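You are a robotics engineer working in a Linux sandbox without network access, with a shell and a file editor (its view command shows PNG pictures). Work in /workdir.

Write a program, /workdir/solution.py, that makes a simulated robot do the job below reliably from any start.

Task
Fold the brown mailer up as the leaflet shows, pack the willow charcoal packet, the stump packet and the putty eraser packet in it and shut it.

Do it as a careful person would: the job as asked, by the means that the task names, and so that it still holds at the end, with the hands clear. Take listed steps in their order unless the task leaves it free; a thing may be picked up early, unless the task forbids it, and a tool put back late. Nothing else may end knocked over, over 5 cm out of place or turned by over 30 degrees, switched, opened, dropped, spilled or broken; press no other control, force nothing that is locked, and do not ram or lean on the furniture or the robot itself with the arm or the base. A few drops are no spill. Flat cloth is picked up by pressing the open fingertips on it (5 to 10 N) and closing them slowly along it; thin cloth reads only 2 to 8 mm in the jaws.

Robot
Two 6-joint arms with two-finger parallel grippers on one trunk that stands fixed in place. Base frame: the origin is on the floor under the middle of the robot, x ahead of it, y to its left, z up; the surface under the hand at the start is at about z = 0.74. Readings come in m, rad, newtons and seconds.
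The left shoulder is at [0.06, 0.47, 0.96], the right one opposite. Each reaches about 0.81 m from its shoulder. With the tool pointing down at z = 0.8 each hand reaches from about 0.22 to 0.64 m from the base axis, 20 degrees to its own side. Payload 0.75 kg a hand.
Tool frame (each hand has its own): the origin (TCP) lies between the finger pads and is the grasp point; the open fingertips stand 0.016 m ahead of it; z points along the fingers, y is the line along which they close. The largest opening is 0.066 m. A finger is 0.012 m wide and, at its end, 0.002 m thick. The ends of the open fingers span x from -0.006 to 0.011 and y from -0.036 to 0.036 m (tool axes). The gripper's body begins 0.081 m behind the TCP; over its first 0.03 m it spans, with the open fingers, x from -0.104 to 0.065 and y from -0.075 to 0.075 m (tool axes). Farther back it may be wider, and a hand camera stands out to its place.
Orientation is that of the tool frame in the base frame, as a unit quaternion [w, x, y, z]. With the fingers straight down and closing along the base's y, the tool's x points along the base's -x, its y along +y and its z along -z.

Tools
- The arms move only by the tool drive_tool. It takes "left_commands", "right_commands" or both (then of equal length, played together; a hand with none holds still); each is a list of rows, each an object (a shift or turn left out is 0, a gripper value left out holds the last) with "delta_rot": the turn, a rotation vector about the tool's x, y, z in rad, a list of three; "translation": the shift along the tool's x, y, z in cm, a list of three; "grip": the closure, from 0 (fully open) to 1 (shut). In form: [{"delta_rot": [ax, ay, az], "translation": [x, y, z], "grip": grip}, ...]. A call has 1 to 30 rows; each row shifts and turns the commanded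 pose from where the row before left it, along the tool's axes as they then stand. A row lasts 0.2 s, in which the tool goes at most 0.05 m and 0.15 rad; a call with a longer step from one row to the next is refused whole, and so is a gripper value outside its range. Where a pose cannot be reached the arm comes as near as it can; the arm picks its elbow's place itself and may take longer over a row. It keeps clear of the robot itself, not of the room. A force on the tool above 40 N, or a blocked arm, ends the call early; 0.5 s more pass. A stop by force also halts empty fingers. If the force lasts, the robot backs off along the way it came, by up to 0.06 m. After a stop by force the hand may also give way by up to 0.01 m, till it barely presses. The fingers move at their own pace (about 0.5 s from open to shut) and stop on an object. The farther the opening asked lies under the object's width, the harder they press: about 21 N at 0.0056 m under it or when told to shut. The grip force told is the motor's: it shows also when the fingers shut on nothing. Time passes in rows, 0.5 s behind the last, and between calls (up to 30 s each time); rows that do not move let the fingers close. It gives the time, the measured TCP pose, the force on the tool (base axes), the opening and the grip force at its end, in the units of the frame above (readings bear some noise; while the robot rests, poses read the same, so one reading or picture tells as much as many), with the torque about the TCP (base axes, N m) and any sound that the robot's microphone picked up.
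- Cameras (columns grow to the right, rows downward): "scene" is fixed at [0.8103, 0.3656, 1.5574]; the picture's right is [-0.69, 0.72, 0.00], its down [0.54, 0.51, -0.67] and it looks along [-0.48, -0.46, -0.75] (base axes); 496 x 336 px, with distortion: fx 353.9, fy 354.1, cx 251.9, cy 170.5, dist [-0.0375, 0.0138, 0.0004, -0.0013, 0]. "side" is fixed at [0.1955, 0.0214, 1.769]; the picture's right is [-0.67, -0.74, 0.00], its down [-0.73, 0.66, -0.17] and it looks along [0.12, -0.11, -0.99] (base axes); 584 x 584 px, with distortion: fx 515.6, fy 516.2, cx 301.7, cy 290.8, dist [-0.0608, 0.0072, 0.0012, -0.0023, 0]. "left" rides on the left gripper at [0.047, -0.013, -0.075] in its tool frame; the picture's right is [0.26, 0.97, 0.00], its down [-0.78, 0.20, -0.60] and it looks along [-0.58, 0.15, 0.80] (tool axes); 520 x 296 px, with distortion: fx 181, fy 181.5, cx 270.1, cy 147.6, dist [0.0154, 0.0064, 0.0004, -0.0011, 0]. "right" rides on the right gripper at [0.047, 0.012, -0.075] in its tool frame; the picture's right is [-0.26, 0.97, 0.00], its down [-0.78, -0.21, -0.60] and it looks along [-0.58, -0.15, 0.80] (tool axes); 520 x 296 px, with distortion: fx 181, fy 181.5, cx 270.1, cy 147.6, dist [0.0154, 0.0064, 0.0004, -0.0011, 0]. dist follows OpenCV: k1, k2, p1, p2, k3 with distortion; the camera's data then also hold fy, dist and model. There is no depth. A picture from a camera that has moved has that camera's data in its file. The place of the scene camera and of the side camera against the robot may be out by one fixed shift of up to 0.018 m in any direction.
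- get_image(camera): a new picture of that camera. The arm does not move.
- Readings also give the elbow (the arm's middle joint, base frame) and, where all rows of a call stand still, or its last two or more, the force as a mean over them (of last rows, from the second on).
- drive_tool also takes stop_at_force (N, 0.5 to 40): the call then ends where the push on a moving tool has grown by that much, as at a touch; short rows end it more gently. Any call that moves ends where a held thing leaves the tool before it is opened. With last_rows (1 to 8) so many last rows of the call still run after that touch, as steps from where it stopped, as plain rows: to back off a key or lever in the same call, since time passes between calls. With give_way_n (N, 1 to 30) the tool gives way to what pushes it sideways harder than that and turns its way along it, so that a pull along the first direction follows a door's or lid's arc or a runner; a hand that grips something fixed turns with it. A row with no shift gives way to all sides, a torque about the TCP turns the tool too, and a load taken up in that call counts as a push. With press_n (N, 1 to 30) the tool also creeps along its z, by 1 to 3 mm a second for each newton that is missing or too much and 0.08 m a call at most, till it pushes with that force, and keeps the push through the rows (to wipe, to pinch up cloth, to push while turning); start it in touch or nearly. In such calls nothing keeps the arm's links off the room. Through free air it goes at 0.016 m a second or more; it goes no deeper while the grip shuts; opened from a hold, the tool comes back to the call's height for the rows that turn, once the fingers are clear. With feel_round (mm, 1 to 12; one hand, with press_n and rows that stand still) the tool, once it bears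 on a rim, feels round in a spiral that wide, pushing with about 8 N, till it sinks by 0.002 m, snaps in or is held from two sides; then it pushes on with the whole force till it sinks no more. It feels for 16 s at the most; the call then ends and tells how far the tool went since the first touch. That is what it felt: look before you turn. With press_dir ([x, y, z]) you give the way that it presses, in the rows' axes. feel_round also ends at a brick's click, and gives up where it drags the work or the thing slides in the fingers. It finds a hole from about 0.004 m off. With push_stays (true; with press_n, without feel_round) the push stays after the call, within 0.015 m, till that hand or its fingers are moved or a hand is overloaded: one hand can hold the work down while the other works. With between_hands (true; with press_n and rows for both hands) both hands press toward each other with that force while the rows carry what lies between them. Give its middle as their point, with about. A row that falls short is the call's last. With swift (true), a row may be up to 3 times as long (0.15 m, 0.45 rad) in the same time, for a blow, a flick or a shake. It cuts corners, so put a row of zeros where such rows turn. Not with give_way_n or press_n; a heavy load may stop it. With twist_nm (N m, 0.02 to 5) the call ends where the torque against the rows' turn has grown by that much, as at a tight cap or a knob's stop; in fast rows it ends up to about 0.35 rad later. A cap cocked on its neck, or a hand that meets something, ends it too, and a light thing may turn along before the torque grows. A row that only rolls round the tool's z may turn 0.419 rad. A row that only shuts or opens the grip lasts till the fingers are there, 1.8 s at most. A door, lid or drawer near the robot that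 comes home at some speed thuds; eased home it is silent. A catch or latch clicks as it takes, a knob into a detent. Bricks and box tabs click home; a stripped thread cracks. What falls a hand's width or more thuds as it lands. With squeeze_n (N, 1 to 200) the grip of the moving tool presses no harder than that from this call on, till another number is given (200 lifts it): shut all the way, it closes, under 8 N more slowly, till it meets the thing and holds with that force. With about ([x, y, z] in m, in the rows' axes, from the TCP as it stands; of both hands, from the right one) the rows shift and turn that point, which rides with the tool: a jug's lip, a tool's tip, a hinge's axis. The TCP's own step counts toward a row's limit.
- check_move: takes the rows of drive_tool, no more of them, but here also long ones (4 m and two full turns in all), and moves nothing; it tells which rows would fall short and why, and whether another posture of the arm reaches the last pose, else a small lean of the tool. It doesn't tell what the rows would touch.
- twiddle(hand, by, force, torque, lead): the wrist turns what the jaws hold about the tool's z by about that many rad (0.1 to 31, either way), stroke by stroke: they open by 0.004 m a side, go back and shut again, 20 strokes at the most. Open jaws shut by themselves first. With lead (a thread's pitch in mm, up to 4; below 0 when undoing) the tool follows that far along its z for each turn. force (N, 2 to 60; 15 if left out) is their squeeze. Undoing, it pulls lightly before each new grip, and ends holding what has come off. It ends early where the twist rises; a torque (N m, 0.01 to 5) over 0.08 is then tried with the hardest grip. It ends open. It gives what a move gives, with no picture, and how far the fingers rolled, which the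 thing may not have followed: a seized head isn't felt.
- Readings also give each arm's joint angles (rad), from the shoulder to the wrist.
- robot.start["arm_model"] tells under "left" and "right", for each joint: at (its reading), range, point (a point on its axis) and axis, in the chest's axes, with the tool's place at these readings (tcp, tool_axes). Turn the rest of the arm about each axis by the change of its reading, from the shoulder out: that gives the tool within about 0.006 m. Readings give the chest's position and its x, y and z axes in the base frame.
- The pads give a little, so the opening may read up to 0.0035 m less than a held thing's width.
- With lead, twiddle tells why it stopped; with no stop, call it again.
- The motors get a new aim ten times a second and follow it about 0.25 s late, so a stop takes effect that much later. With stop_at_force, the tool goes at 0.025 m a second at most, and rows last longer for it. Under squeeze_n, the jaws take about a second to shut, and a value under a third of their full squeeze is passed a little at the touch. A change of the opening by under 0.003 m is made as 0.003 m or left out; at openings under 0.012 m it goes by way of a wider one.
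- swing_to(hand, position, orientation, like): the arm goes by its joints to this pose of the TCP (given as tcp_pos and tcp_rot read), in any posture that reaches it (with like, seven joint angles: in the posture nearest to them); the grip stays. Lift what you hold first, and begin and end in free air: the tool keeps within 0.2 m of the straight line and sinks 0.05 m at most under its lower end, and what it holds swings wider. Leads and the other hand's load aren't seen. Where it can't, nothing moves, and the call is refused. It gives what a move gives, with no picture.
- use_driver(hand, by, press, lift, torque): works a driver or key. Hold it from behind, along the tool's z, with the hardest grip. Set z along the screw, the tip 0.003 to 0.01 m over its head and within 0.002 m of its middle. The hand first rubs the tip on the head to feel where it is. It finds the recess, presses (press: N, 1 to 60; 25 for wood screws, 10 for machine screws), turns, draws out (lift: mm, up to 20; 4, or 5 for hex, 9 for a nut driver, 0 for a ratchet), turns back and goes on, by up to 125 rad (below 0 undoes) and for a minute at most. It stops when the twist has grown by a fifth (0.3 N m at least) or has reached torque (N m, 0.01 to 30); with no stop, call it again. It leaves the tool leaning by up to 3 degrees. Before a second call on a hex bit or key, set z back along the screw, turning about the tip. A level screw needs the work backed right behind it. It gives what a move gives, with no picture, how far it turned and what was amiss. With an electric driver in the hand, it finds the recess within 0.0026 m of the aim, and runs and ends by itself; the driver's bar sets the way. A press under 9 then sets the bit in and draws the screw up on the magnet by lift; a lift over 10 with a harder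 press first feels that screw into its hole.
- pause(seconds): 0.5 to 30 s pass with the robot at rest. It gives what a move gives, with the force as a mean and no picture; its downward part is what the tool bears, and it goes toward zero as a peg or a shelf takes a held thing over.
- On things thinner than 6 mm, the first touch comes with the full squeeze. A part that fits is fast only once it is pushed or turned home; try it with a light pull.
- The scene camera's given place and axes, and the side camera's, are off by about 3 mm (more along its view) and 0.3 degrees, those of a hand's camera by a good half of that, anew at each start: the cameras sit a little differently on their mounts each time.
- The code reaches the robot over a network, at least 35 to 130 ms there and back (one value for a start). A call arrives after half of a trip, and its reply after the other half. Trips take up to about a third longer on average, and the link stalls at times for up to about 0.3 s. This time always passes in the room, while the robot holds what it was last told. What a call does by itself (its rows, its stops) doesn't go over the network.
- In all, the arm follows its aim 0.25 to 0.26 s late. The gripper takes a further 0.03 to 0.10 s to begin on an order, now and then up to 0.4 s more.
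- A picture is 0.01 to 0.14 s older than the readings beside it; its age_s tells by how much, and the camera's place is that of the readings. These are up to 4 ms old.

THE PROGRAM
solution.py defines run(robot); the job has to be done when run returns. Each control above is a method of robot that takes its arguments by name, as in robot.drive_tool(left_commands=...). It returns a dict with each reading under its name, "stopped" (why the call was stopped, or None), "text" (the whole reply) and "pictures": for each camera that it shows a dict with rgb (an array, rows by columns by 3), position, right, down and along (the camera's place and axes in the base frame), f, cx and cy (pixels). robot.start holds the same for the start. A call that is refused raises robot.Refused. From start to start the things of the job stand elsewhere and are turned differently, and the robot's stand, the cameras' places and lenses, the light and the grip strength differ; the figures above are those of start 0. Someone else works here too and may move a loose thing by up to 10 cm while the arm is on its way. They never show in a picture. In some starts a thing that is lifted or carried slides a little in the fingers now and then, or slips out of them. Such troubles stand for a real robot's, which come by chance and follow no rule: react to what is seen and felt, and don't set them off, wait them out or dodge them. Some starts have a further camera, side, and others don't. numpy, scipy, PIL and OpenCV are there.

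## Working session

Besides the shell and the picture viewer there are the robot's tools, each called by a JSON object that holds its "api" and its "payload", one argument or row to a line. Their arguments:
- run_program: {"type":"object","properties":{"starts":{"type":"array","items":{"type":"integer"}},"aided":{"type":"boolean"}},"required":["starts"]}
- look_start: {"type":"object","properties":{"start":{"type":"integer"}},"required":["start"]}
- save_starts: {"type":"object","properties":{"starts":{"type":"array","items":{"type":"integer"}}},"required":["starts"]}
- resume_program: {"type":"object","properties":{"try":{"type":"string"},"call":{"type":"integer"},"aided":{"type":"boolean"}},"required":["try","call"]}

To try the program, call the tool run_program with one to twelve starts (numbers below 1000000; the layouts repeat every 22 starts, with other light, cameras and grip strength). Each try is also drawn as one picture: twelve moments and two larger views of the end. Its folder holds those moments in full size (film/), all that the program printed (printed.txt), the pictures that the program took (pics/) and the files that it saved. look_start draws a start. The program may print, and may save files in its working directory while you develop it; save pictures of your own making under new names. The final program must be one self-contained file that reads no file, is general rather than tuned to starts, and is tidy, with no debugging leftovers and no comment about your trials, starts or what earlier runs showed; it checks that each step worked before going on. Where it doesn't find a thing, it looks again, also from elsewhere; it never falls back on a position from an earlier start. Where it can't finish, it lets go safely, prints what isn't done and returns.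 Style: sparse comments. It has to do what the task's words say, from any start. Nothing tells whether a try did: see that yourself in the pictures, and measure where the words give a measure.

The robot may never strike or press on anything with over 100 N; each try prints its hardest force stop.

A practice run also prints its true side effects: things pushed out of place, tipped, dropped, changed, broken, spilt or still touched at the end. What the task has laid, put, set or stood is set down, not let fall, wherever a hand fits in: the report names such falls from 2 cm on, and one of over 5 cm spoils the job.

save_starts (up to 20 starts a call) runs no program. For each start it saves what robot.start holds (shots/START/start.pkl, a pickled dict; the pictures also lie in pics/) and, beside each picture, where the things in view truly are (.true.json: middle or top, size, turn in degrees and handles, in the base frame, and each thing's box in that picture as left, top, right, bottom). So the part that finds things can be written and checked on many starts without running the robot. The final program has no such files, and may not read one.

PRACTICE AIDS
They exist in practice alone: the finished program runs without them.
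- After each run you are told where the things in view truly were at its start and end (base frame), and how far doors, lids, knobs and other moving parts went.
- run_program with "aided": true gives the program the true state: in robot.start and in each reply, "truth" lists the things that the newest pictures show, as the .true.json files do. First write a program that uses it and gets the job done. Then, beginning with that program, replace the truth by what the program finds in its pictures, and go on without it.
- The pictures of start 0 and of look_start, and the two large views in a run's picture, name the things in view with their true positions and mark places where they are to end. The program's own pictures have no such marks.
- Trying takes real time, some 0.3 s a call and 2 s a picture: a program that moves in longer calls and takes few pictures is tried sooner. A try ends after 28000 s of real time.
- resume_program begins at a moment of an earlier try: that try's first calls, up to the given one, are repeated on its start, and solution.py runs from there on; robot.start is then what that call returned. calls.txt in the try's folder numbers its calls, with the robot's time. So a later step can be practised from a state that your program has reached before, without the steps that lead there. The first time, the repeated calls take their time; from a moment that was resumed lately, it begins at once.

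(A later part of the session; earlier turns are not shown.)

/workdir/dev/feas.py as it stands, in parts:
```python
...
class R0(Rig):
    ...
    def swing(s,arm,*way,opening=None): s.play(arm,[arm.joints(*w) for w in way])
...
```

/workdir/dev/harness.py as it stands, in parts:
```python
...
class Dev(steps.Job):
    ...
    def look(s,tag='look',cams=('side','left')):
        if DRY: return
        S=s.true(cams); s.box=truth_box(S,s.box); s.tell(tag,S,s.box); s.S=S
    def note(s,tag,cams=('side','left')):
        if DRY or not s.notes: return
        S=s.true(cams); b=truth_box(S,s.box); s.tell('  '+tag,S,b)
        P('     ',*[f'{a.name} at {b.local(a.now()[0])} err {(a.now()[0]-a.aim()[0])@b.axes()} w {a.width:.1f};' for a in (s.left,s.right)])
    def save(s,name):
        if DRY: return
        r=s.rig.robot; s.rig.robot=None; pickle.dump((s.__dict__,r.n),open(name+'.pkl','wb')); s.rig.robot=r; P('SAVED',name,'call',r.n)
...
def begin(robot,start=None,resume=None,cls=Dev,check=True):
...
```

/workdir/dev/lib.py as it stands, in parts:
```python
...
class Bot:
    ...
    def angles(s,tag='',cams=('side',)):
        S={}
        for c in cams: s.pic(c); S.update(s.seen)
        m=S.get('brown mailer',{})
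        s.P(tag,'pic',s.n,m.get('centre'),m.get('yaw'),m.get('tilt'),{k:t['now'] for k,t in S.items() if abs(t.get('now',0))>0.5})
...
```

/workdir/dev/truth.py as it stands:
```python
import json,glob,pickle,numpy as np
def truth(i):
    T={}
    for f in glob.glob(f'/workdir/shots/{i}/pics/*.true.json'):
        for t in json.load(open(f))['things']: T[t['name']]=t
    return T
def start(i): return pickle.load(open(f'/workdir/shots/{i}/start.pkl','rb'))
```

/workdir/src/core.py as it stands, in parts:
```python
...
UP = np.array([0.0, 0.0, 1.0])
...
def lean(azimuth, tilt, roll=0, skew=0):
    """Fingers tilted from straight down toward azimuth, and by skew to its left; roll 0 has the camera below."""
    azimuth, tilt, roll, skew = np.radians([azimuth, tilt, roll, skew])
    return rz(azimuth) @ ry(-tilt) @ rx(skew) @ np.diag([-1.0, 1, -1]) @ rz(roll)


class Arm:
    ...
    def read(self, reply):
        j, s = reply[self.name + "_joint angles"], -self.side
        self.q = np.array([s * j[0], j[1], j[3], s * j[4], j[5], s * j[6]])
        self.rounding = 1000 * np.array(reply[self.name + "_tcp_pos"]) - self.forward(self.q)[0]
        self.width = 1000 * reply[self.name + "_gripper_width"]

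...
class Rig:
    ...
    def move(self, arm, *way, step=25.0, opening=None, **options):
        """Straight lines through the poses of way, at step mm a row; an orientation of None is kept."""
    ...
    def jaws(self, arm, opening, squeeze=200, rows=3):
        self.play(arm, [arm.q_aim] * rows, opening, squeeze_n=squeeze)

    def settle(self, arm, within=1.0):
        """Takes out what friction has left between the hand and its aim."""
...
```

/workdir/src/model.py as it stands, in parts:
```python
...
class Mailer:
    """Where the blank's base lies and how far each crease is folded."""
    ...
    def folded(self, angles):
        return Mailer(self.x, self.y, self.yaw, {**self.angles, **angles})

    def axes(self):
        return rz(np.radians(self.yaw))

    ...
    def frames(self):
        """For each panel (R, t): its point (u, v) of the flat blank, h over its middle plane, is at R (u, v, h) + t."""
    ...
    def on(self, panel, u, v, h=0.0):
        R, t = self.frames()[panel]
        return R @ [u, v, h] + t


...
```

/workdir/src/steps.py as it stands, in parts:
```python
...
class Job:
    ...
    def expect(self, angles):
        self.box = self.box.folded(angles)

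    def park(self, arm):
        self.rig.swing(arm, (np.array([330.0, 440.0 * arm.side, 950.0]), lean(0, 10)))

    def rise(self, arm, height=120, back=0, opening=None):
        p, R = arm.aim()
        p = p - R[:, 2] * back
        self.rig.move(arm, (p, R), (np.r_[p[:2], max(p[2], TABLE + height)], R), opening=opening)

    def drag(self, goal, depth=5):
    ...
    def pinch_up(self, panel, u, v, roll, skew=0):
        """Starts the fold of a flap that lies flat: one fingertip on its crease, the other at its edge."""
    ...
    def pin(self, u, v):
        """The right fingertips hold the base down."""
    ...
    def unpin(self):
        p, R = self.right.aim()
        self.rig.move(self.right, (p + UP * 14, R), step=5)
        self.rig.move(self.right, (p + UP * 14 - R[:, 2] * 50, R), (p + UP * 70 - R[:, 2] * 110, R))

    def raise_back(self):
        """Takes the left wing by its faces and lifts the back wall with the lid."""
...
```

```bash
cd /workdir; cat src/core.py src/model.py
```

```text
import numpy as np
from scipy.spatial.transform import Rotation

# Lengths are in mm, angles in degrees, except joint angles (rad).
TABLE = 740.0
UP = np.array([0.0, 0.0, 1.0])
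OPEN = 66.0
FINGERTIP = np.array([4.0, 0.0, 16.0])
UPPER_ARM, ELBOW_SKEW, FOREARM, HAND = 305.85, 0.19595, 300.0, 199.7
FLANGE = np.array([[0.0, 0, 1], [0, 1, 0], [-1, 0, 0]])


class Trouble(Exception):
    pass


def turn(vector):
    return Rotation.from_rotvec(vector).as_matrix()


def turn_of(matrix):
    return Rotation.from_matrix(matrix).as_rotvec()


def rx(a):
    c, s = np.cos(a), np.sin(a)
    return np.array([[1, 0, 0], [0, c, -s], [0, s, c]])


def ry(a):
    c, s = np.cos(a), np.sin(a)
    return np.array([[c, 0, s], [0, 1, 0], [-s, 0, c]])


def rz(a):
    c, s = np.cos(a), np.sin(a)
    return np.array([[c, -s, 0], [s, c, 0], [0, 0, 1]])


def cos(degrees):
    return np.cos(np.radians(degrees))


def sin(degrees):
    return np.sin(np.radians(degrees))


def wrap(degrees, period=360):
    return (degrees + period / 2) % period - period / 2


def lean(azimuth, tilt, roll=0, skew=0):
    """Fingers tilted from straight down toward azimuth, and by skew to its left; roll 0 has the camera below."""
    azimuth, tilt, roll, skew = np.radians([azimuth, tilt, roll, skew])
    return rz(azimuth) @ ry(-tilt) @ rx(skew) @ np.diag([-1.0, 1, -1]) @ rz(roll)


class Arm:
    """Kinematics of one arm, with its calibration and a feed-forward for joint friction and sag."""

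    def __init__(self, name, reply):
        self.name = name
        self.side = 1 if name == "left" else -1
        self.shoulder = np.array([60.0, 470.0 * self.side, 960.0])
        self.offsets, self.shift = np.zeros(6), np.zeros(3)
        self.read(reply)
        self.opening = OPEN
        self.heading = np.zeros(6)
        self.sync()

    def read(self, reply):
        j, s = reply[self.name + "_joint angles"], -self.side
        self.q = np.array([s * j[0], j[1], j[3], s * j[4], j[5], s * j[6]])
        self.rounding = 1000 * np.array(reply[self.name + "_tcp_pos"]) - self.forward(self.q)[0]
        self.width = 1000 * reply[self.name + "_gripper_width"]

    def sync(self):
        self.q_aim, self.bias = self.q.copy(), np.zeros(6)
        self.q_sent = self.q + self.lag(self.q)

    def forward(self, q):
        upper = rz(q[0]) @ ry(q[1])
        fore = upper @ ry(q[2] - np.pi / 2)
        wrist = self.shoulder + upper @ ry(ELBOW_SKEW)[:, 2] * UPPER_ARM + fore[:, 0] * FOREARM
        hand = fore @ rx(q[3]) @ ry(q[4]) @ rx(q[5])
        return wrist + hand[:, 0] * HAND, hand @ FLANGE

    def lag(self, q):
        elbow, wrist = UPPER_ARM * np.sin(q[1] + ELBOW_SKEW) / 1000, FOREARM * np.sin(q[1] + q[2]) / 1000
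        rising = np.array([2, 0.5 - 31 * elbow, 11 - 52 * wrist, 4.5, 2.6, 1])
        falling = np.array([-2, -14.5 - 93 * elbow, 3 - 80 * wrist, -4.5, -7.3, -1])
        return (rising + falling + self.heading * (rising - falling)) / 2000

    def pose(self, q):
        """Where the point between the fingertips truly is at the joint readings q."""
        p, R = self.forward(q + self.offsets)
        return p + self.shift + R @ FINGERTIP, R

    def now(self):
        p, R = self.pose(self.q)
        return p + self.rounding, R

    def aim(self):
        return self.pose(self.q_aim)

    def joints(self, p, R):
        w = p - self.shift - R @ FINGERTIP - R[:, 2] * HAND - self.shoulder
        d = np.linalg.norm(w)
        if not 150 < d < 599:
            raise Trouble(f"the {self.name} arm cannot reach {np.round(p)}")
        q0 = np.arctan2(w[1], w[0])
        q1 = np.arctan2(np.hypot(w[0], w[1]), w[2]) - ELBOW_SKEW
        q1 -= np.arccos((UPPER_ARM ** 2 + d * d - FOREARM ** 2) / (2 * UPPER_ARM * d))
        q2 = np.pi + ELBOW_SKEW - np.arccos((UPPER_ARM ** 2 + FOREARM ** 2 - d * d) / (2 * UPPER_ARM * FOREARM))
        M = (rz(q0) @ ry(q1 + q2 - np.pi / 2)).T @ R @ FLANGE.T
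        q = np.array([q0, q1, q2, np.arctan2(M[1, 0], -M[2, 0]), np.arccos(np.clip(M[0, 0], -1, 1)),
                      np.arctan2(M[0, 1], M[0, 2])]) - self.offsets
        if max(abs(q[3]), abs(q[5])) > 3.04 or not 0.12 < q[4] < 2.18 or q[1] > 1.21:
            raise Trouble(f"the {self.name} arm cannot reach {np.round(p)} with its joints at {np.round(q, 2)}")
        return q

    def reaches(self, p, R):
        try:
            self.joints(p, R)
            return True
        except Trouble:
            return False

    def row(self, q, opening):
        self.heading = np.clip(self.heading + (q - self.q_aim) / 0.001, -1, 1)
        p0, R0 = self.forward(self.q_sent)
        self.q_aim, self.q_sent = q, q + self.lag(q) + self.bias
        p, R = self.forward(self.q_sent)
        row = {"translation": (R0.T @ (p - p0) / 10).tolist(), "delta_rot": turn_of(R0.T @ R).tolist()}
        if opening != self.opening:
            self.opening = opening
            row["grip"] = float(np.clip(1 - opening / OPEN, 0, 1))
        return row


class Rig:
    """Moves the arms along paths of (point between the fingertips, orientation)."""

    def __init__(self, robot):
        self.robot = robot
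        self.left, self.right = Arm("left", robot.start), Arm("right", robot.start)

    def call(self, control, **arguments):
        reply = getattr(self.robot, control)(**arguments)
        self.left.read(reply)
        self.right.read(reply)
        return reply

    def play(self, arm, joints, opening=None, **options):
        opening = arm.opening if opening is None else opening
        for i in range(0, len(joints), 30):
            rows = [arm.row(q, opening) for q in joints[i:i + 30]]
            reply = self.call("drive_tool", **{arm.name + "_commands": rows}, **options)
            (p, R), (p_aim, R_aim) = arm.now(), arm.aim()
            if reply["stopped"] or np.linalg.norm(p - p_aim) > 25 or np.linalg.norm(turn_of(R.T @ R_aim)) > 0.15:
                arm.sync()
                raise Trouble(f"the {arm.name} arm was held up: {reply['stopped']}")

    def move(self, arm, *way, step=25.0, opening=None, **options):
        """Straight lines through the poses of way, at step mm a row; an orientation of None is kept."""
        (p0, R0), joints = arm.aim(), []
        for p, R in way:
            R = R0 if R is None else R
            spin = turn_of(R0.T @ R)
            n = int(max(1, np.ceil(np.linalg.norm(p - p0) / step - 1e-3), np.ceil(np.linalg.norm(spin) / 0.11)))
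            joints += [arm.joints(p0 + (p - p0) * k / n, R0 @ turn(spin * k / n)) for k in range(1, n + 1)]
            p0, R0 = p, R
        if np.abs(np.diff([arm.q_aim] + joints, axis=0)).max() > 0.7:
            raise Trouble(f"the {arm.name} wrist would have to flip")
        self.play(arm, joints, opening, **options)

    def swing(self, arm, *way, opening=None):
        """Through the poses of way by the joints, for free air."""
        q0, joints = arm.q_aim, []
        for p, R in way:
            q = arm.joints(p, R)
            poses = [arm.forward(q0 + (q - q0) * t) for t in np.linspace(0, 1, 21)]
            pace = max(max(np.linalg.norm(b[0] - a[0]) / 36, np.linalg.norm(turn_of(a[1].T @ b[1])) / 0.125)
                       for a, b in zip(poses, poses[1:]))
            n = int(max(np.ceil(20 * pace), np.ceil(np.abs(q - q0).max() / 0.25), 1))
            joints += [q0 + (q - q0) * k / n for k in range(1, n + 1)]
            q0 = q
        self.play(arm, joints, opening)

    def jaws(self, arm, opening, squeeze=200, rows=3):
        self.play(arm, [arm.q_aim] * rows, opening, squeeze_n=squeeze)

    def settle(self, arm, within=1.0):
        """Takes out what friction has left between the hand and its aim."""
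        p_aim = arm.aim()[0]
        for _ in range(3):
            p, R = arm.now()
            if np.linalg.norm(p - p_aim) < within:
                break
            arm.q_aim = arm.q.copy()
            arm.bias = arm.q_sent - arm.q - arm.lag(arm.q)
            self.play(arm, [arm.joints(p_aim - arm.rounding, R)] * 2)
from core import *

# The blank, flat: u runs from the front wall to the lid, v to the left. Each panel has its
# parent, a point on its crease, the way in which it leaves that crease, and its outline.
CARD = 2.8


def both_halves(half):
    return half + [(u, -v) for u, v in half[::-1]]


PANELS = {
    "base": (None, (0, 0), (1, 0), both_halves([(-51.5, 88.3), (51.5, 88.3)])),
    "front": ("base", (-51.5, 0), (-1, 0), both_halves([(-115, 85), (-51.5, 85)])),
    "back": ("base", (51.5, 0), (1, 0), both_halves([(51.5, 85), (114.5, 85)])),
    "lid": ("back", (114.5, 0), (1, 0), both_halves([(114.5, 77.1), (214.3, 77.1)])),
    "tuck": ("lid", (214.3, 0), (1, 0), both_halves([(214.3, 72.3), (252, 72.3), (262, 69.6), (269, 62.3), (272, 52)])),
}
EAR = [(55, 85), (55, 133), (96, 133), (110.5, 110), (111, 85)]
for _name, _s in (("left", 1), ("right", -1)):
    for _panel, _parent, _v, _outline in (
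            ("front ear", "front", 85, [(-u, v) for u, v in EAR]),
            ("back ear", "back", 85, EAR),
            ("wing", "lid", 77.1, [(118, 77.1), (118, 82), (125, 98), (137, 113), (150, 125), (162, 131.7),
                                   (187.7, 131.7), (207.5, 77.1)]),
            ("outer", "base", 88.3, [(-53, 88.3), (-53, 151.25), (53, 151.25), (53, 88.3)]),
            ("top", _name + " outer", 151.25, [(-51, 151.25), (-51, 158.1), (51, 158.1), (51, 151.25)]),
            ("inner", _name + " top", 158.1, [(-49, 158.1), (-46.5, 220), (46.5, 220), (49, 158.1)])):
        PANELS[f"{_name} {_panel}"] = (_parent, (0, _s * _v), (0, _s), [(u, _s * v) for u, v in _outline])


class Mailer:
    """Where the blank's base lies and how far each crease is folded."""

    def __init__(self, x, y, yaw, angles=None):
        self.x, self.y, self.yaw = x, y, yaw
        self.angles = dict.fromkeys(PANELS, 0.0) if angles is None else dict(angles)

    def folded(self, angles):
        return Mailer(self.x, self.y, self.yaw, {**self.angles, **angles})

    def axes(self):
        return rz(np.radians(self.yaw))

    def at(self, u, v, z=0.0):
        return np.array([self.x, self.y, TABLE]) + self.axes() @ [u, v, z]

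    def local(self, p):
        return (p - self.at(0, 0)) @ self.axes()

    def lean(self, azimuth, tilt, roll=0, skew=0, side=1):
        return self.axes() @ lean(side * azimuth, tilt, side * roll, side * skew)

    def frames(self):
        """For each panel (R, t): its point (u, v) of the flat blank, h over its middle plane, is at R (u, v, h) + t."""
        frames = {"base": (self.axes(), self.at(0, 0, CARD / 2))}
        for name, (parent, pivot, out, _) in PANELS.items():
            if parent:
                R, t = frames[parent]
                fold = ry(-np.radians(self.angles[name]) * out[0]) if out[0] else rx(np.radians(self.angles[name]) * out[1])
                pivot = np.array([*pivot, 0.0])
                frames[name] = (R @ fold, t + R @ (pivot - fold @ pivot))
        return frames

    def on(self, panel, u, v, h=0.0):
        R, t = self.frames()[panel]
        return R @ [u, v, h] + t


def spring_back(fold):
    """The angle at which a crease stays after a fold."""
    return max(0.0, 0.535 * (fold - 10.5))
```

```bash
cd /workdir; cat src/steps.py dev/harness.py solution.py
```

```text
from core import *
from model import *


def toward(R, way):
    """The unit vector along the jaws' line that points most nearly along way."""
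    return R[:, 1] * np.sign(R[:, 1] @ way)


# How each hand is held for a step: azimuth, tilt, roll and skew, as for the left side of the blank.
ATTITUDE = {
    "left": {"front ear": (-84, 54, 0), "back ear": (-68, 54, 0), "side": (-90, 42, -90), "roll": (90, 3, -15), "hold": (40, 180), "front": (90, -25)},
    "right": {"front ear": (-84, 54, 0), "back ear": (-68, 54, 0), "side": (-90, 42, -90), "roll": (-90, 32, 12), "hold": (42, 0)},
}


class Job:
    def __init__(self, rig):
        self.rig, self.left, self.right = rig, rig.left, rig.right
        self.box = None

    def expect(self, angles):
        self.box = self.box.folded(angles)

    def park(self, arm):
        self.rig.swing(arm, (np.array([330.0, 440.0 * arm.side, 950.0]), lean(0, 10)))

    def rise(self, arm, height=120, back=0, opening=None):
        p, R = arm.aim()
        p = p - R[:, 2] * back
        self.rig.move(arm, (p, R), (np.r_[p[:2], max(p[2], TABLE + height)], R), opening=opening)

    def drag(self, goal, depth=5):
        arm, box = self.left, self.box
        R = box.lean(0, 0)
        self.rig.swing(arm, (box.at(0, 0, 90), R), opening=OPEN)
        self.rig.move(arm, (box.at(0, 0, 12), R))
        self.rig.settle(arm)
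        self.rig.move(arm, (box.at(0, 0, CARD - depth), R), step=3)
        way = []
        for t in np.linspace(0, 1, 9)[1:]:
            shift = min(1, 1.4 * t)
            m = Mailer(box.x + shift * (goal.x - box.x), box.y + shift * (goal.y - box.y), box.yaw + t * (goal.yaw - box.yaw))
            way.append((m.at(0, 0, CARD - depth), m.lean(0, 0)))
        self.rig.move(arm, *way, step=8)
        self.box = Mailer(goal.x, goal.y, goal.yaw, box.angles)
        self.rig.move(arm, (self.box.at(0, 0, 12), None), step=5)
        self.rise(arm)

    def pinch_up(self, panel, u, v, roll, skew=0):
        """Starts the fold of a flap that lies flat: one fingertip on its crease, the other at its edge."""
        arm, rig, box = self.left, self.rig, self.box
        _, pivot, out, _ = PANELS[panel]
        span = min(OPEN, (np.array([u, v]) - pivot) @ out + 4.5)
        inward, azimuth = -box.axes() @ [*out, 0], np.degrees(np.arctan2(-out[1], -out[0]))

        def outer(along, z, tilt):
            R = box.lean(azimuth, tilt, roll, skew)
            return box.at(u, v, z + 7 * abs(sin(skew))) + inward * along + toward(R, inward) * span / 2, R

        def inner(z, tilt):
            R = box.lean(azimuth, tilt, roll, skew)
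            return box.at(u, v, z + 7 * abs(sin(skew))) + inward * (span + 3) - toward(R, inward) * span / 2, R

        rig.swing(arm, outer(-6, 100, 7), opening=span)
        rig.move(arm, outer(-6, 6, 7))
        rig.settle(arm)
        rig.move(arm, outer(-5, -0.5, 7), outer(3, -0.5, 7), outer(3, -2, 1.5), inner(-4, 1.5), step=2)
        rig.jaws(arm, 0, squeeze=7, rows=6)
        rig.move(arm, *[inner(-4, -tilt) for tilt in range(5, 51, 5)])
        rig.jaws(arm, span)
        rig.move(arm, inner(6, -35), inner(40, -10), inner(100, 0), step=15)
        self.expect({panel: 19})

    def pin(self, u, v):
        """The right fingertips hold the base down."""
        arm, box = self.right, self.box
        for tilt in (42, 46, 50):
            R = box.lean(70, tilt)
            if arm.reaches(box.at(u, v, -8), R):
                break
        self.rig.swing(arm, (box.at(u, v, 70) - R[:, 2] * 110, R), opening=0)
        self.rig.move(arm, (box.at(u, v, 14) - R[:, 2] * 50, R), (box.at(u, v, 10), R))
        self.rig.settle(arm)
        self.rig.move(arm, (box.at(u, v, -4), R), step=3)

    def unpin(self):
        p, R = self.right.aim()
        self.rig.move(self.right, (p + UP * 14, R), step=5)
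        self.rig.move(self.right, (p + UP * 14 - R[:, 2] * 50, R), (p + UP * 70 - R[:, 2] * 110, R))

    def raise_back(self):
        """Takes the left wing by its faces and lifts the back wall with the lid."""
        arm, rig, box = self.left, self.rig, self.box

        def grasp(back, wing):
            R, t = box.folded({"back": back, "lid": 0, "left wing": wing}).frames()["left wing"]
            return R @ [172, 77.1 + 22, 0] + t, R @ lean(-90, 90, -90)

        p, R = grasp(0, 45)
        aside = box.axes() @ [0, 35, 0]
        rig.swing(arm, (p + aside + UP * 90, R), opening=40)
        rig.move(arm, (p + aside + UP * 2, R))
        rig.settle(arm)
        rig.move(arm, (p + UP, R), step=8)
        rig.jaws(arm, 0, squeeze=15, rows=6)
        rig.move(arm, *[grasp(a, np.interp(a, [10, 50], [45, 18])) for a in [*range(5, 91, 5), *range(85, 49, -5)]], step=15)
        rig.jaws(arm, 40)
        self.rise(arm, back=70)
        self.expect({"back": 42})

    def flatten_back(self):
        """Lays the back wall right over, so that it springs back to upright."""
        arm, rig, box = self.left, self.rig, self.box

        def push(a, v=55):
            return box.folded({"back": a, "lid": 0}).on("lid", 169, v, -4), box.lean(-90, np.interp(a, [50, 130], [75, 45]))

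        start = box.angles["back"] - 18
        rig.swing(arm, push(start + 25, 190), opening=0)
        rig.move(arm, push(start, 170), push(start), *[push(a) for a in np.linspace(start, 120, 16)], step=15)
        self.unpin()
        rig.move(arm, *[push(a) for a in range(125, 176, 5)], step=12)
        self.note("flat")
        rig.move(arm, *[push(a) for a in range(170, 69, -5)], push(70, 200), step=15)
        self.expect({"back": 85})

    def flatten_front(self):
        arm, rig, box = self.left, self.rig, self.box
        inward = box.axes()[:, 0]

        def push(a, ahead, opening):
            tilt = np.interp(a, [90, 170], [11, 22])
            R, m = box.lean(0, tilt, *ATTITUDE["left"]["front"]), box.folded({"front": a})
            tip = m.on("front", -115, 40, -1.4) + R[:, 2] * 18 if a < 90 - tilt else m.on("front", -97, 40, -1.4)
            return tip + inward * ahead + toward(R, inward) * opening / 2, R

        start = box.angles["front"]
        p, R = push(start, -9, OPEN)
        p[2] = max(p[2], TABLE + 8)
        rig.swing(arm, (p + UP * 130 + box.axes() @ [0, 150, 0], R), (p + UP * 90, R), opening=OPEN)
        rig.move(arm, (p, R))
        rig.settle(arm)
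        rig.move(arm, *[push(a, 3, OPEN) for a in np.linspace(start, 80, 13)], step=6)
        rig.move(arm, push(80, 3, 20), step=8, opening=20)
        rig.move(arm, *[push(a, 3, 20) for a in range(85, 121, 5)], step=6)
        self.unpin()
        rig.move(arm, *[push(a, np.interp(a, [120, 150], [3, 0]), 20) for a in range(125, 181, 5)], step=6)
        self.note("flat")
        rig.move(arm, *[push(a, 0, 20) for a in range(170, 89, -8)], push(85, -10, 20), step=8)
        self.rise(arm)
        self.expect({"front": 85})

    def sweep_ear(self, arm, wall):
        rig, box, s = self.rig, self.box, arm.side
        panel, u = f"{arm.name} {wall} ear", 83 if wall == "back" else -83
        R = box.lean(*ATTITUDE[arm.name][wall + " ear"], side=s)

        def push(a, radius=34):
            return box.folded({panel: a}).on(panel, u, s * (85 + radius), -4), R

        p = push(-25)[0]
        away = box.axes() @ [0, s * 70, 45]
        rig.swing(arm, (p + away + box.axes() @ [0, s * 30, 40], R), opening=0)
        rig.move(arm, (p + away, R), (p, R))
        rig.move(arm, *[push(a) for a in range(-15, 151, 11)], step=8)
        self.note("ear")
        rig.move(arm, *[push(a) for a in range(140, 49, -15)], step=10)
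        p = push(50)[0]
        rig.move(arm, (p + away, R), (p + away + box.axes() @ [0, s * 30, 40], R))
        self.expect({panel: 73})

    def raise_side(self, arm):
        rig, box, s = self.rig, self.box, arm.side
        inward, R = box.axes() @ [0, -s, 0], box.lean(*ATTITUDE[arm.name]["side"], side=s)

        def hook(a, ahead=2.0):
            m = box.folded({arm.name + " outer": a})
            slope = a + box.angles[arm.name + " top"] + box.angles[arm.name + " inner"]
            tip = m.on(arm.name + " inner", 0, s * 220, -1.4) + R[:, 2] * 22
            if slope > 48:
                tip = m.on(arm.name + " inner", 0, s * 198, -1.4)
            p = tip + inward * ahead + toward(R, inward) * 22
            return p + UP * max(0, TABLE + 1.5 - tip[2]), R

        p = hook(0, -24)[0]
        rig.swing(arm, (p + UP * 110, R), opening=44)
        rig.move(arm, (p, R))
        rig.settle(arm)
        rig.move(arm, *[hook(a) for a in np.linspace(0, 96, 25)], step=10)
        self.note("side up")
        rig.move(arm, *[hook(a) for a in range(88, 39, -8)], step=15)
        self.rise(arm, back=50)
        self.expect({arm.name + " outer": 42})

    def roll_side(self, arm):
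        """One finger pushes the inner wall over and down, the other comes down outside, and the jaws close."""
        rig, box, s = self.rig, self.box, arm.side
        inward = box.axes() @ [0, -s, 0]
        roll, skew, u = ATTITUDE[arm.name]["roll"]

        def inner(p, tilt, opening=48):
            R = box.lean(-90, tilt, roll, skew, side=s)
            return p - toward(R, inward) * opening / 2, R

        def behind(a):
            return box.folded({arm.name + " outer": a}).on(arm.name + " inner", u, s * 200, -8)

        start = box.angles[arm.name + " outer"]
        p, R = inner(behind(start) - inward * 30, 14)
        rig.swing(arm, (p + UP * 70, R), opening=48)
        rig.move(arm, (p, R), *[inner(behind(a), 14) for a in np.linspace(start, 84, 8)], step=10)
        over = [inner(box.at(u, s * (85 + 31 * cos(a)), 65 + 37 * sin(a)), np.interp(a, [100, 180], [14, 8])) for a in range(100, 181, 10)]
        rig.move(arm, *over, step=6)
        self.note("over")
        rig.move(arm, inner(box.at(u, s * 54, 48), 4), step=6)
        rig.move(arm, inner(box.at(u, s * 55, 44), 4, 37), step=3, opening=37)
        rig.move(arm, inner(box.at(u, s * 56, 17), 0, 37), step=6)
        self.note("down")
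        rig.move(arm, inner(box.at(u, s * 80, 17), 0, 10), step=2.5, opening=0, squeeze_n=20)
        rig.jaws(arm, 0, squeeze=20, rows=3)
        self.expect({arm.name + " outer": 90, arm.name + " top": 90, arm.name + " inner": 90,
                     arm.name + " front ear": 90, arm.name + " back ear": 90, "front": 88, "back": 88})
        self.note("shut")
        rig.jaws(arm, 30)
        self.rise(arm, back=70)

    def hold(self, arm):
        """Takes the front wall by its faces."""
        rig, box = self.rig, self.box
        tilt, roll = ATTITUDE[arm.name]["hold"]
        R = box.lean(-90, tilt, roll, side=arm.side)
        p = box.at(-52.5, 42 * arm.side, 46)
        rig.swing(arm, (p - R[:, 2] * 60 + UP * 50, R), opening=36)
        rig.move(arm, (p - R[:, 2] * 40, R), (p, R), step=15)
        rig.settle(arm)
        rig.jaws(arm, 0, rows=4)
        self.expect({"front": 90})

    def let_go(self, arm):
        self.rig.jaws(arm, 36)
        p, R = arm.aim()
        self.rig.move(arm, (p - R[:, 2] * 40, R), (p - R[:, 2] * 60 + UP * 50, R))

    def shift(self, arm, x, y, yaw):
        """Slides the box, which the arm holds, over the table."""
        box, (p, R) = self.box, arm.aim()
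        grip, way = box.local(p), []
        for t in np.linspace(0, 1, 5)[1:]:
            self.box = Mailer(box.x + t * (x - box.x), box.y + t * (y - box.y), box.yaw + t * (yaw - box.yaw), box.angles)
            way.append((self.box.at(*grip), self.box.axes() @ box.axes().T @ R))
        self.rig.move(arm, *way, step=10)
"dev rig: logging, checkpoints, truth-based look, offline dry run with clearances"
import sys,os,pickle,inspect; sys.path[:0]=['/workdir/src','/workdir/dev']
from core import *
from model import *
import steps
np.set_printoptions(precision=1,suppress=True,linewidth=220)
CAL={6:{'left':([0.04,0.42,-0.7,0.18,-3.28,-2.7],[-15.09,1.08,-0.98]),'right':([1.44,0.3,-0.1,-4.99,1.08,-0.71],[2.44,4.93,0.41])},
 3:{'left':([0.05,-0.01,0.19,1.28,3.12,0.12],[9.11,-3.2,-0.99]),'right':([0.42,0.11,0.13,-0.85,1.24,3.24],[6.71,-0.31,1.72])}}
_log=[None]
def P(*a):
    if _log[0] is None: _log[0]=open('log.txt','w')
    print(*a,file=_log[0],flush=True)
def short(n):
    n=n.replace('brown mailer ','').replace('lid wing','wing').replace('tuck flap','tuck').replace('wall top','top').replace(' wall','')
    return n
PIVOT={'front':(-51.5,0),'back':(51.5,0),'lid':(114.5,0),'tuck':(214.3,0)}
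for n,s in (('left',1),('right',-1)):
    PIVOT.update({n+' front ear':(-83.7,s*85),n+' back ear':(83.7,s*85),n+' wing':(162.85,s*77.1),n+' outer':(0,s*88.3),n+' top':(0,s*151.25),n+' inner':(0,s*158.1)})
class Spy:
    "counts and logs the calls"
    def __init__(s,robot,n=0,check=True): s.r=robot; s.n=n; s.start=robot.start; s.Refused=robot.Refused; s.check=check; s.t=0; s.truth={}; s.last=None
    def __getattr__(s,name):
        if name.startswith('__'): raise AttributeError(name)
        def f(**k):
            if name=='drive_tool' and s.check:
                c=s.r.check_move(**{a:b for a,b in k.items() if a.endswith('commands')}); s.n+=1
                if c['text']!='every row is in reach': P('  CHECK',s.n,c['text'][:300])
            o=getattr(s.r,name)(**k); s.n+=1
            if name!='get_image':
                s.t=o.get('t',s.t); s.last=o
                t=[l for l in o['text'].split('\n') if l and not l.startswith(('left','right','chest','t:','stops so'))]
                if t or o['stopped']: P('  call',s.n,str(t or o['stopped'])[:250])
            else: s.truth={short(t['name']):t for t in o.get('truth',[])}
            return o
        return f
def truth_box(S,old):
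    m=S.get('brown mailer'); ang={k:t['now'] for k,t in S.items() if k in PANELS and 'now' in t}
    A=dict(old.angles) if old else dict.fromkeys(PANELS,0.0); A.update(ang); M=Mailer(0,0,0,A); F=M.frames()
    a=[];x=[]
    if m: a.append([0,0]); x.append(m['centre'][:2])
    for k in ang:
        p=PANELS[k][0]; ok=True
        while p!='base': ok&=p in ang; p=PANELS[p][0]
        if ok: a.append((F[k][0]@[*PIVOT[k],0]+F[k][1])[:2]); x.append(S[k]['pivot'][:2])
    if len(a)<3: return Mailer(old.x,old.y,old.yaw,A)
    a=np.array(a)@[1,1j]; x=1000*np.array(x)@[1,1j]; yaw=np.angle(((x-x.mean())*(a-a.mean()).conj()).sum()); c=x.mean()-np.exp(1j*yaw)*a.mean()
    return Mailer(c.real,c.imag,np.degrees(yaw),A)
def show(b): return '(%.1f %.1f %.1f) '%(b.x,b.y,b.yaw)+' '.join('%s=%.0f'%(k.replace('left ','L').replace('right ','R').replace(' ',''),a) for k,a in b.angles.items() if abs(a)>0.7)
class Dev(steps.Job):
    notes=True
    def true(s,cams):
        S={}
        for c in cams: s.rig.robot.get_image(camera=c); S.update(s.rig.robot.truth)
        return S
    def tell(s,tag,S,b):
        m=S.get('brown mailer',{}); o=s.rig.robot.last or {}
        P(tag,'#%d t%.0f'%(s.rig.robot.n,s.rig.robot.t),show(b),'z',m.get('centre',[0,0,0])[2],'tilt',m.get('tilt'))
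    def look(s,tag='look',cams=('side','left')):
        if DRY: return
        S=s.true(cams); s.box=truth_box(S,s.box); s.tell(tag,S,s.box); s.S=S
    def note(s,tag,cams=('side','left')):
        if DRY or not s.notes: return
        S=s.true(cams); b=truth_box(S,s.box); s.tell('  '+tag,S,b)
        P('     ',*[f'{a.name} at {b.local(a.now()[0])} err {(a.now()[0]-a.aim()[0])@b.axes()} w {a.width:.1f};' for a in (s.left,s.right)])
    def save(s,name):
        if DRY: return
        r=s.rig.robot; s.rig.robot=None; pickle.dump((s.__dict__,r.n),open(name+'.pkl','wb')); s.rig.robot=r; P('SAVED',name,'call',r.n)
DRY=False
def begin(robot,start=None,resume=None,cls=Dev,check=True):
    if resume:
        d,n=pickle.load(open('/workdir/runs/'+resume+'.pkl','rb')); J=cls.__new__(cls); J.__dict__.update(d); J.rig.robot=Spy(robot,n,check)
        if DRY: robot.adopt(J)
        return J
    J=cls(Rig(Spy(robot,0,check)))
    if start in CAL:
        for a in (J.left,J.right): a.offsets=np.radians(CAL[start][a.name][0]); a.shift=np.array(CAL[start][a.name][1])
    if DRY: robot.adopt(J); J.box=truth_box({short(t['name']):t for t in robot.start['truth']},None)
    return J
import sys; sys.path.insert(0,'/workdir/dev')
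from harness import *
def run(robot):
    J=begin(robot,6); L,R=J.left,J.right
    J.park(R); J.look()
    J.drag(Mailer(375,225,-8)); J.look('dragged'); J.save('a')
    J.pinch_up('left inner',25,220,-90); J.look()
    J.pinch_up('right inner',25,-220,90); J.look()
    J.pinch_up('front',-115,25,90); J.look()
    J.pinch_up('left wing',177,131.7,-90,14); J.look(); J.save('b')
    J.pin(0,-62); J.look()
    J.raise_back(); J.look(); J.save('c')
    J.flatten_back(); J.look(); J.save('d')
    J.pin(6,-72); J.look()
    J.flatten_front(); J.look(); J.save('e')
    J.pin(6,-72); J.look()
    J.sweep_ear(L,'front'); J.look()
    J.sweep_ear(L,'back'); J.look(); J.save('f')
    J.raise_side(L); J.look(); J.save('g')
    J.roll_side(L); J.look(); J.save('h')
```

```bash
cd /workdir; cat dev/dry.py dev/search.py; cat dev/feas.py | head -60
```

```text
"kinematic dry run with clearances: python3 dev/dry.py START [script] [-v]"
import sys,os,pickle,runpy,inspect; sys.path[:0]=['/workdir/src','/workdir/dev']
import harness; harness.DRY=True
from harness import *
from truth import truth
from scipy.spatial import cKDTree as KD
def boxpts(x,y,z,st=7):
    g=[np.linspace(a,b,max(2,int(abs(b-a)/st)+1)) for a,b in (x,y,z)]; G=np.stack(np.meshgrid(*g,indexing='ij'),-1)
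    m=np.zeros(G.shape[:3],bool); m[[0,-1]]=m[:,[0,-1]]=m[:,:,[0,-1]]=True; return G[m]
def body(side):
    B={'rail':boxpts((-35,25),(-75,75),(-97,-130)),'motor':boxpts((-32,32),(-36,36),(-130,-230),10),'lump':boxpts((-110,-55),(-25,25),(-100,-165)),'cam':boxpts((30,65),(-13*side-18,-13*side+18),(-88,-118))}
    return np.vstack(list(B.values()))-[4,0,0],sum([[k]*len(v) for k,v in B.items()],[])
BODY={'left':body(1),'right':body(-1)}
def fingers(w):
    o=[]
    for b in np.r_[0:97:4]:
        x0,x1=-3-0.275*b,11+0.26*b; y0,y1=w/2+0.07*b,w/2+np.interp(b,[0,50,75,97],[2,22,26,30])
        o+=[(x-4,s*y,-b) for x in np.linspace(x0,x1,5) for y in (y0,y1) for s in (1,-1)]
    return np.array(o)
def panel_pts(name):
    import cv2
    O=np.array(PANELS[name][3],np.float32); lo,hi=O.min(0),O.max(0)
    G=[(u,v) for u in np.arange(lo[0],hi[0],4) for v in np.arange(lo[1],hi[1],4) if cv2.pointPolygonTest(O,(float(u),float(v)),False)>=0]
    for a,b in zip(O,np.roll(O,-1,0)): G+=list(np.linspace(a,b,int(np.linalg.norm(b-a)/3)+2))
    return np.c_[np.array(G),np.zeros(len(G))]
PP={n:panel_pts(n) for n in PANELS}
def links(a,q):
    up=rz(q[0])@ry(q[1]); e=a.shoulder+up@ry(ELBOW_SKEW)[:,2]*UPPER_ARM; w=e+(up@ry(q[2]-np.pi/2))[:,0]*FOREARM
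    return np.vstack([np.linspace(a.shoulder,e,15),np.linspace(e,w,20)])
class Fake:
    class Refused(Exception): pass
    def __init__(s,i):
        s.start=pickle.load(open(f'/workdir/shots/{i}/start.pkl','rb')); T=truth(i); s.start['truth']=list(T.values()); s.t=0; s.rep={}; s.key=None; s.order=[]; s.fast=False
        K=[T[k] for k in T if 'packet' in k]; c=1000*np.mean([p['centre'] for p in K],0); s.board=(c,rz(np.radians(K[0]['yaw'])))
    def adopt(s,J): s.J=J; s.A={a.name:a for a in (J.left,J.right)}; s.q={h:a.q.copy() for h,a in s.A.items()}; s.w={h:a.opening for h,a in s.A.items()}; s.queue={h:[] for h in s.A}; s.spy()
    def spy(s):
        row=Arm.row
        if hasattr(row,'orig'): row=row.orig
        def f(a,q,opening): s.queue[a.name].append((q,opening)); return row(a,q,opening)
        f.orig=row; Arm.row=f
    def out(s):
        o={'text':'','stopped':None,'t':s.t,'truth':s.start['truth'],'pictures':s.start['pictures']}
        for h,a in s.A.items():
            q=s.q[h]; g=-a.side; o[h+'_joint angles']=[g*q[0],q[1],0,q[2],g*q[3],q[4],g*q[5]]; o[h+'_tcp_pos']=a.forward(q)[0]/1000; o[h+'_gripper_width']=max(s.w[h],3)/1000
        return o
    def check_move(s,**k): return {'text':'every row is in reach'}
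    def pause(s,seconds): return s.out()
    def get_image(s,camera): return s.out()
    def cloud(s,h):
        p,R=s.A[h].pose(s.q[h]); return BODY[h][0]@R.T+p,fingers(s.w[h])@R.T+p,links(s.A[h],s.q[h])
    def put(s,k,v,info=''):
        r=s.rep.setdefault(s.key,{})
        if k not in r or v<r[k][0]: r[k]=(v,info)
    def drive_tool(s,**k):
        st=[(f.function,f.lineno) for f in inspect.stack(0) if f.filename.endswith('steps.py')]
        top=[f.lineno for f in inspect.stack(0) if f.function=='run'][:1]
        s.key=(top[0] if top else 0,'/'.join(f for f,_ in st[::-1]),st[-1][1] if '-v' in sys.argv and st else 0)
        F=s.J.box.frames() if s.J.box else {}; names=[n for n in F for _ in PP[n]]; tree=KD(np.vstack([PP[n]@F[n][0].T+F[n][1] for n in F])) if F else None
        for h in s.A:
            for r in k.get(h+'_commands',[]):
                assert np.linalg.norm(r['translation'])<=5 and np.linalg.norm(r['delta_rot'])<=0.15,('long row',s.key,r)
            o='left' if h=='right' else 'right'; ob,of,ol=s.cloud(o); t1,t2=KD(np.vstack([ob,of])),KD(ol)
            for q,w in s.queue[h]:
                s.q[h]=q.copy(); s.w[h]=w; s.t+=0.2; b,f,l=s.cloud(h); bf=np.vstack([b,f]); N=BODY[h][1]; at=s.J.box.local(s.A[h].pose(q)[0]).round() if F else ''
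                s.put('hand',min(t1.query(bf[::2])[0].min(),t2.query(bf[::3])[0].min()-40,t1.query(l)[0].min()-40,t2.query(l)[0].min()-80),at)
                s.put('table',b[:,2].min()-TABLE,N[b[:,2].argmin()])
                d=lambda X:np.hypot(np.maximum(X[:,0]-177,0),np.maximum(X[:,2]-833,0)).min()
                s.put('platform',min(d(bf),d(l[15:])-35),at)
                c,M=s.board; X=(bf-c)@M; s.put('board',np.linalg.norm(np.maximum(abs(X)-[70,130,8],0)*[1,1,1],axis=1).min(),at)
                s.put('leaflet',(648+0.68*np.maximum(0,bf[:,2]-TABLE-28)-bf[:,0]).min(),at)
                s.put('q4',np.degrees(q[4])); s.put('-q4',125-np.degrees(q[4])); s.put('roll',175-np.degrees(max(abs(q[3]),abs(q[5]))))
                s.put('near',np.linalg.norm(l[-1]-s.A[h].shoulder)-180); s.put('far',(599-np.linalg.norm(l[-1]-s.A[h].shoulder))*2)
                if tree:
                    dd,ii=tree.query(b,distance_upper_bound=15)
                    for j in np.argsort(dd)[:40]:
                        if dd[j]<15: s.put(f'{N[j]}>{names[ii[j]]}',dd[j]*1.6,at)
                    dd,ii=tree.query(f,distance_upper_bound=3)
                    for j in np.nonzero(dd<3)[0]: s.put('f>'+names[ii[j]],0)
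            s.queue[h]=[]
        s.t+=0.7
        return s.out()
    def report(s,lim=20):
        for k,r in s.rep.items():
            t=[f'{n} {v:.0f} {i}' for n,(v,i) in r.items() if v<lim and not n.startswith('f>')]; f=[n[2:] for n in r if n.startswith('f>')]
            if t or f: print(k[0],k[1],k[2] or '','|','; '.join(t),'| touches',','.join(f))
        print('time %.0f'%s.t)
if __name__=='__main__':
    os.makedirs('/tmp/dry',exist_ok=True); os.chdir('/tmp/dry'); F=Fake(int(sys.argv[1])); a=[x for x in sys.argv[2:] if x[0]!='-']
    try: runpy.run_path(a[0] if a else '/workdir/solution.py')['run'](F)
    finally: F.report()
"search hand attitudes for an op: kinematic margins over stations, then clearances"
import sys,pickle,itertools; sys.path[:0]=['/workdir/src','/workdir/dev']
from feas import *
import dry,steps
from dry import BODY,PP,KD,fingers
def margins(op,x,y,yaw,ang):
    J=Dev(R0()); J.box=Mailer(x,y,yaw).folded(ang); J.unpin=lambda:None; b=J.box
    try: op(J)
    except Trouble as e: return None
    Q=np.array([q for a,q in J.rig.Q]); d=np.degrees
    return (d(Q[:,4].min())-8,174-d(abs(Q[:,[3,5]]).max()),3*d(1.21-Q[:,1].max()),124-d(Q[:,4].max())),J.rig.Q,b
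def clear(Q,b,skip):
    F=b.frames(); N=[n for n in F if n not in skip for _ in PP[n]]; T=KD(np.vstack([PP[n]@F[n][0].T+F[n][1] for n in F if n not in skip])); best=(99,'')
    for a,q in Q[::2]:
        p,R=a.pose(q); X=BODY[a.name][0][::2]@R.T+p; d,i=T.query(X,distance_upper_bound=40); j=d.argmin()
        if d[j]<best[0]: best=(d[j],BODY[a.name][1][::2][j]+'>'+N[i[j]])
        if X[:,2].min()-TABLE<best[0]: best=(X[:,2].min()-TABLE,'table')
        pl=np.hypot(np.maximum(X[:,0]-177,0),np.maximum(X[:,2]-833,0)).min()
        if pl<best[0]: best=(pl,'platform')
    return best
def search(arm,key,op,cands,stations,ang,skip=(),top=6):
    out=[]
    for c in cands:
        steps.ATTITUDE[arm][key]=c; M=[]
        for s in stations:
            m=margins(op,*s,ang)
            if m is None: break
            M.append(m)
        else:
            k=np.min([m[0] for m in M],0); cl=clear(M[0][1],M[0][2],skip) if k.min()>4 else (0,''); out.append((min(k.min(),cl[0]),c,k,cl))
    out.sort(key=lambda t:-t[0]); print(arm,key,len(out))
    for o in out[:top]: print('   %.0f'%o[0],o[1],o[2].round(),'%.0f'%o[3][0],o[3][1])
    if out: steps.ATTITUDE[arm][key]=out[0][1]
pr=lambda *a:list(itertools.product(*a))
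"reach feasibility of single ops over stations"
import sys,pickle; sys.path[:0]=['/workdir/src','/workdir/dev']
import harness; harness.DRY=True
from harness import *
st=pickle.load(open('/workdir/shots/6/start.pkl','rb'))
class R0(Rig):
    def __init__(s): s.left,s.right=Arm('left',st),Arm('right',st); s.Q=[]
    def play(s,arm,joints,opening=None,**k): s.Q+=[(arm,q) for q in joints]; arm.q_aim=joints[-1]; arm.q=joints[-1]; arm.rounding=0
    def swing(s,arm,*way,opening=None): s.play(arm,[arm.joints(*w) for w in way])
def test(op,x,y,yaw,ang):
    J=Dev(R0()); J.box=Mailer(x,y,yaw).folded(ang); J.unpin=lambda:None
    try: op(J)
    except Trouble as e: return '   --   '
    Q=np.array([q for a,q in J.rig.Q]); d=np.degrees
    return '%2d,%2d,%2d'%(min(99,d(Q[:,4].min())),min(99,174-d(abs(Q[:,[3,5]]).max())),min(99,d(1.21-Q[:,1].max())))
def table(name,op,ang,xs=(375,),ys=(120,160,200,225,250,280),yaws=(-30,-20,-10,0,10,20)):
    for x in xs:
        print(name,'x',x,'(q4 min, roll margin, q1 margin); cols yaw',yaws)
        for y in ys: print('  ',y,'  '.join(test(op,x,y,w,ang) for w in yaws))
UPW={'front':85,'back':85,'left inner':19,'right inner':19}
if __name__=='__main__':
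    table('roll L',lambda J:J.roll_side(J.left),{**UPW,'left outer':42})
    table('ears L',lambda J:(J.sweep_ear(J.left,'front'),J.sweep_ear(J.left,'back')),UPW)
    table('raise L',lambda J:J.raise_side(J.left),UPW)
    table('ears R',lambda J:(J.sweep_ear(J.right,'front'),J.sweep_ear(J.right,'back')),UPW)
    table('raise R',lambda J:J.raise_side(J.right),UPW)
    table('roll R',lambda J:J.roll_side(J.right),{**UPW,'right outer':42},ys=(60,100,120,140,160,180))
    table('pin',lambda J:J.pin(6,-72),UPW)
    table('back',lambda J:(J.pinch_up('left wing',177,131.7,-90,14),J.raise_back(),J.flatten_back()),{})
    table('front',lambda J:(J.pinch_up('front',-115,25,90),J.flatten_front()),{})
    table('pinch R',lambda J:J.pinch_up('right inner',25,-220,90),{})
    table('pinch L',lambda J:J.pinch_up('left inner',25,220,-90),{})
```

View /workdir/start0/pics/000_scene.png

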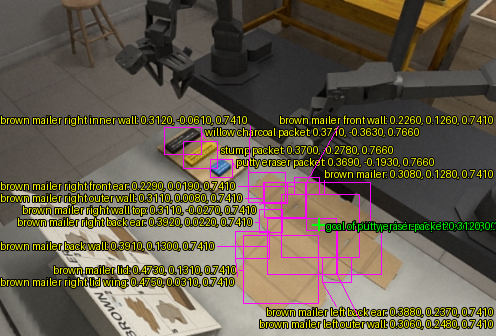

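View /workdir/start0/pics/000_side.png

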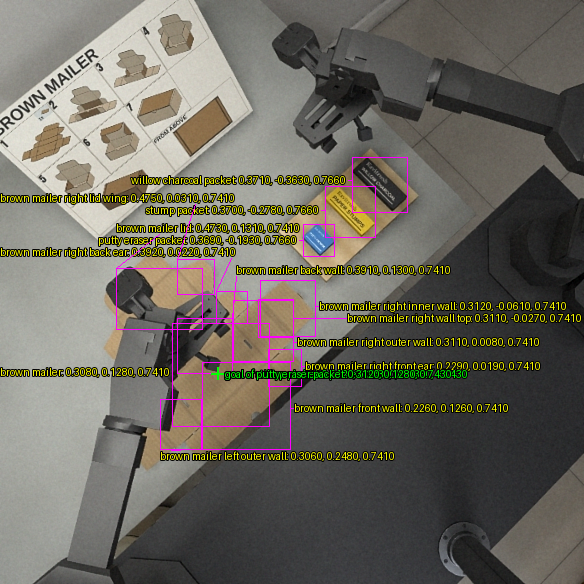

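```bash
cd /workdir; python3 - <<'E'
import re
s=open('src/steps.py').read()
a=s.index('    def raise_back'); b=s.index('    def flatten_front')
s=s[:a]+'''    def raise_back(self):
        """Takes the left back ear by its faces and lifts the back wall with the lid."""
        arm, rig, box = self.left, self.rig, self.box

        def grasp(back):
            R, t = box.folded({"back": back, "lid": 0, "left back ear": 45}).frames()["left back ear"]
            return R @ [82, 85 + 24, 0] + t, R @ lean(-120, 90, -90)

        p, R = grasp(0)
        aside = box.axes() @ [0, 35, 0]
        rig.swing(arm, (p + aside + UP * 90, R), opening=36)
        rig.move(arm, (p + aside + UP * 2, R))
        rig.settle(arm)
        rig.move(arm, (p + UP, R), step=8)
        rig.jaws(arm, 0, rows=4)
        self.note("ear held")
        rig.move(arm, *[grasp(a) for a in range(5, 101, 5)], step=15)
        self.note("back up")
        rig.move(arm, *[grasp(a) for a in range(95, 49, -5)], step=15)
        rig.jaws(arm, 36)
        self.rise(arm, back=70)
        self.expect({"back": 46})

    def flatten_back(self):
        """Lays the back wall right over, so that it springs back to upright."""
        arm, rig, box = self.left, self.rig, self.box

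        def push(a, v=50):
            radius = np.interp(a, [90, 130], [185, 110])
            return box.folded({"back": a, "lid": 0, "tuck": 0}).on("lid", 51.5 + radius, v, -4), box.lean(-90, np.interp(a, [50, 130], [75, 45]))

        start = box.angles["back"] - 18
        rig.swing(arm, push(start + 25, 190), opening=0)
        rig.move(arm, push(start, 170), push(start), *[push(a) for a in np.linspace(start, 120, 16)], step=15)
        self.note("120")
        self.unpin()
        rig.move(arm, *[push(a) for a in range(125, 176, 5)], step=12)
        self.note("flat")
        rig.move(arm, *[push(a) for a in range(170, 69, -5)], push(70, 200), step=15)
        self.expect({"back": 85})

'''+s[b:]
s=s.replace('"front": (90, -25)','"front": (90, 15)')
open('src/steps.py','w').write(s)
E
cat > solution.py <<'E'
import sys; sys.path.insert(0,'/workdir/dev')
from harness import *
def run(robot):
    J=begin(robot,6); L,R=J.left,J.right
    J.park(R); J.look()
    J.drag(Mailer(375,225,-5)); J.look('dragged'); J.save('a')
    J.pinch_up('left inner',25,220,-90); J.look()
    J.pinch_up('right inner',25,-220,90); J.look()
    J.pinch_up('front',-115,25,90); J.look()
    J.pinch_up('left back ear',78,133,-90); J.look(); J.save('b')
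    J.raise_back(); J.look(); J.save('c')
    J.pin(0,-62); J.look()
    J.flatten_back(); J.look(); J.save('d')
E
python3 dev/dry.py 6
```

```text
6 drag  |  | touches base,left outer,left top,left inner,left back ear
7 pinch_up  |  | touches left inner,left outer,left top
8 pinch_up  |  | touches right inner,right outer,right top
9 pinch_up  |  | touches front,base
10 pinch_up  |  | touches left back ear,back
11 raise_back  | table 12 rail; leaflet 16 [ 82. 137.  20.]; -q4 17  | touches left back ear
time 90Traceback (most recent call last):
  File "/workdir/dev/dry.py", line 89, in <module>
    try: runpy.run_path(a[0] if a else '/workdir/solution.py')['run'](F)
         ~~~~~~~~~~~~~~~~~~~~~~~~~~~~~~~~~~~~~~~~~~~~~~~~~~~~~~~~~~~~^^^
  File "/workdir/solution.py", line 11, in run
    J.raise_back(); J.look(); J.save('c')
    ~~~~~~~~~~~~^^
  File "/workdir/src/steps.py", line 108, in raise_back
    rig.move(arm, *[grasp(a) for a in range(5, 101, 5)], step=15)
    ~~~~~~~~^^^^^^^^^^^^^^^^^^^^^^^^^^^^^^^^^^^^^^^^^^^^^^^^^^^^^
  File "/workdir/src/core.py", line 171, in move
    joints += [arm.joints(p0 + (p - p0) * k / n, R0 @ turn(spin * k / n)) for k in range(1, n + 1)]
               ~~~~~~~~~~^^^^^^^^^^^^^^^^^^^^^^^^^^^^^^^^^^^^^^^^^^^^^^^^
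  File "/workdir/src/core.py", line 119, in joints
    raise Trouble(f"the {self.name} arm cannot reach {np.round(p)} with its joints at {np.round(q, 2)}")
core.Trouble: the left arm cannot reach [418. 324. 772.] with its joints at [-0.   0.6  2.4 -2.2  1.   3.1]
```

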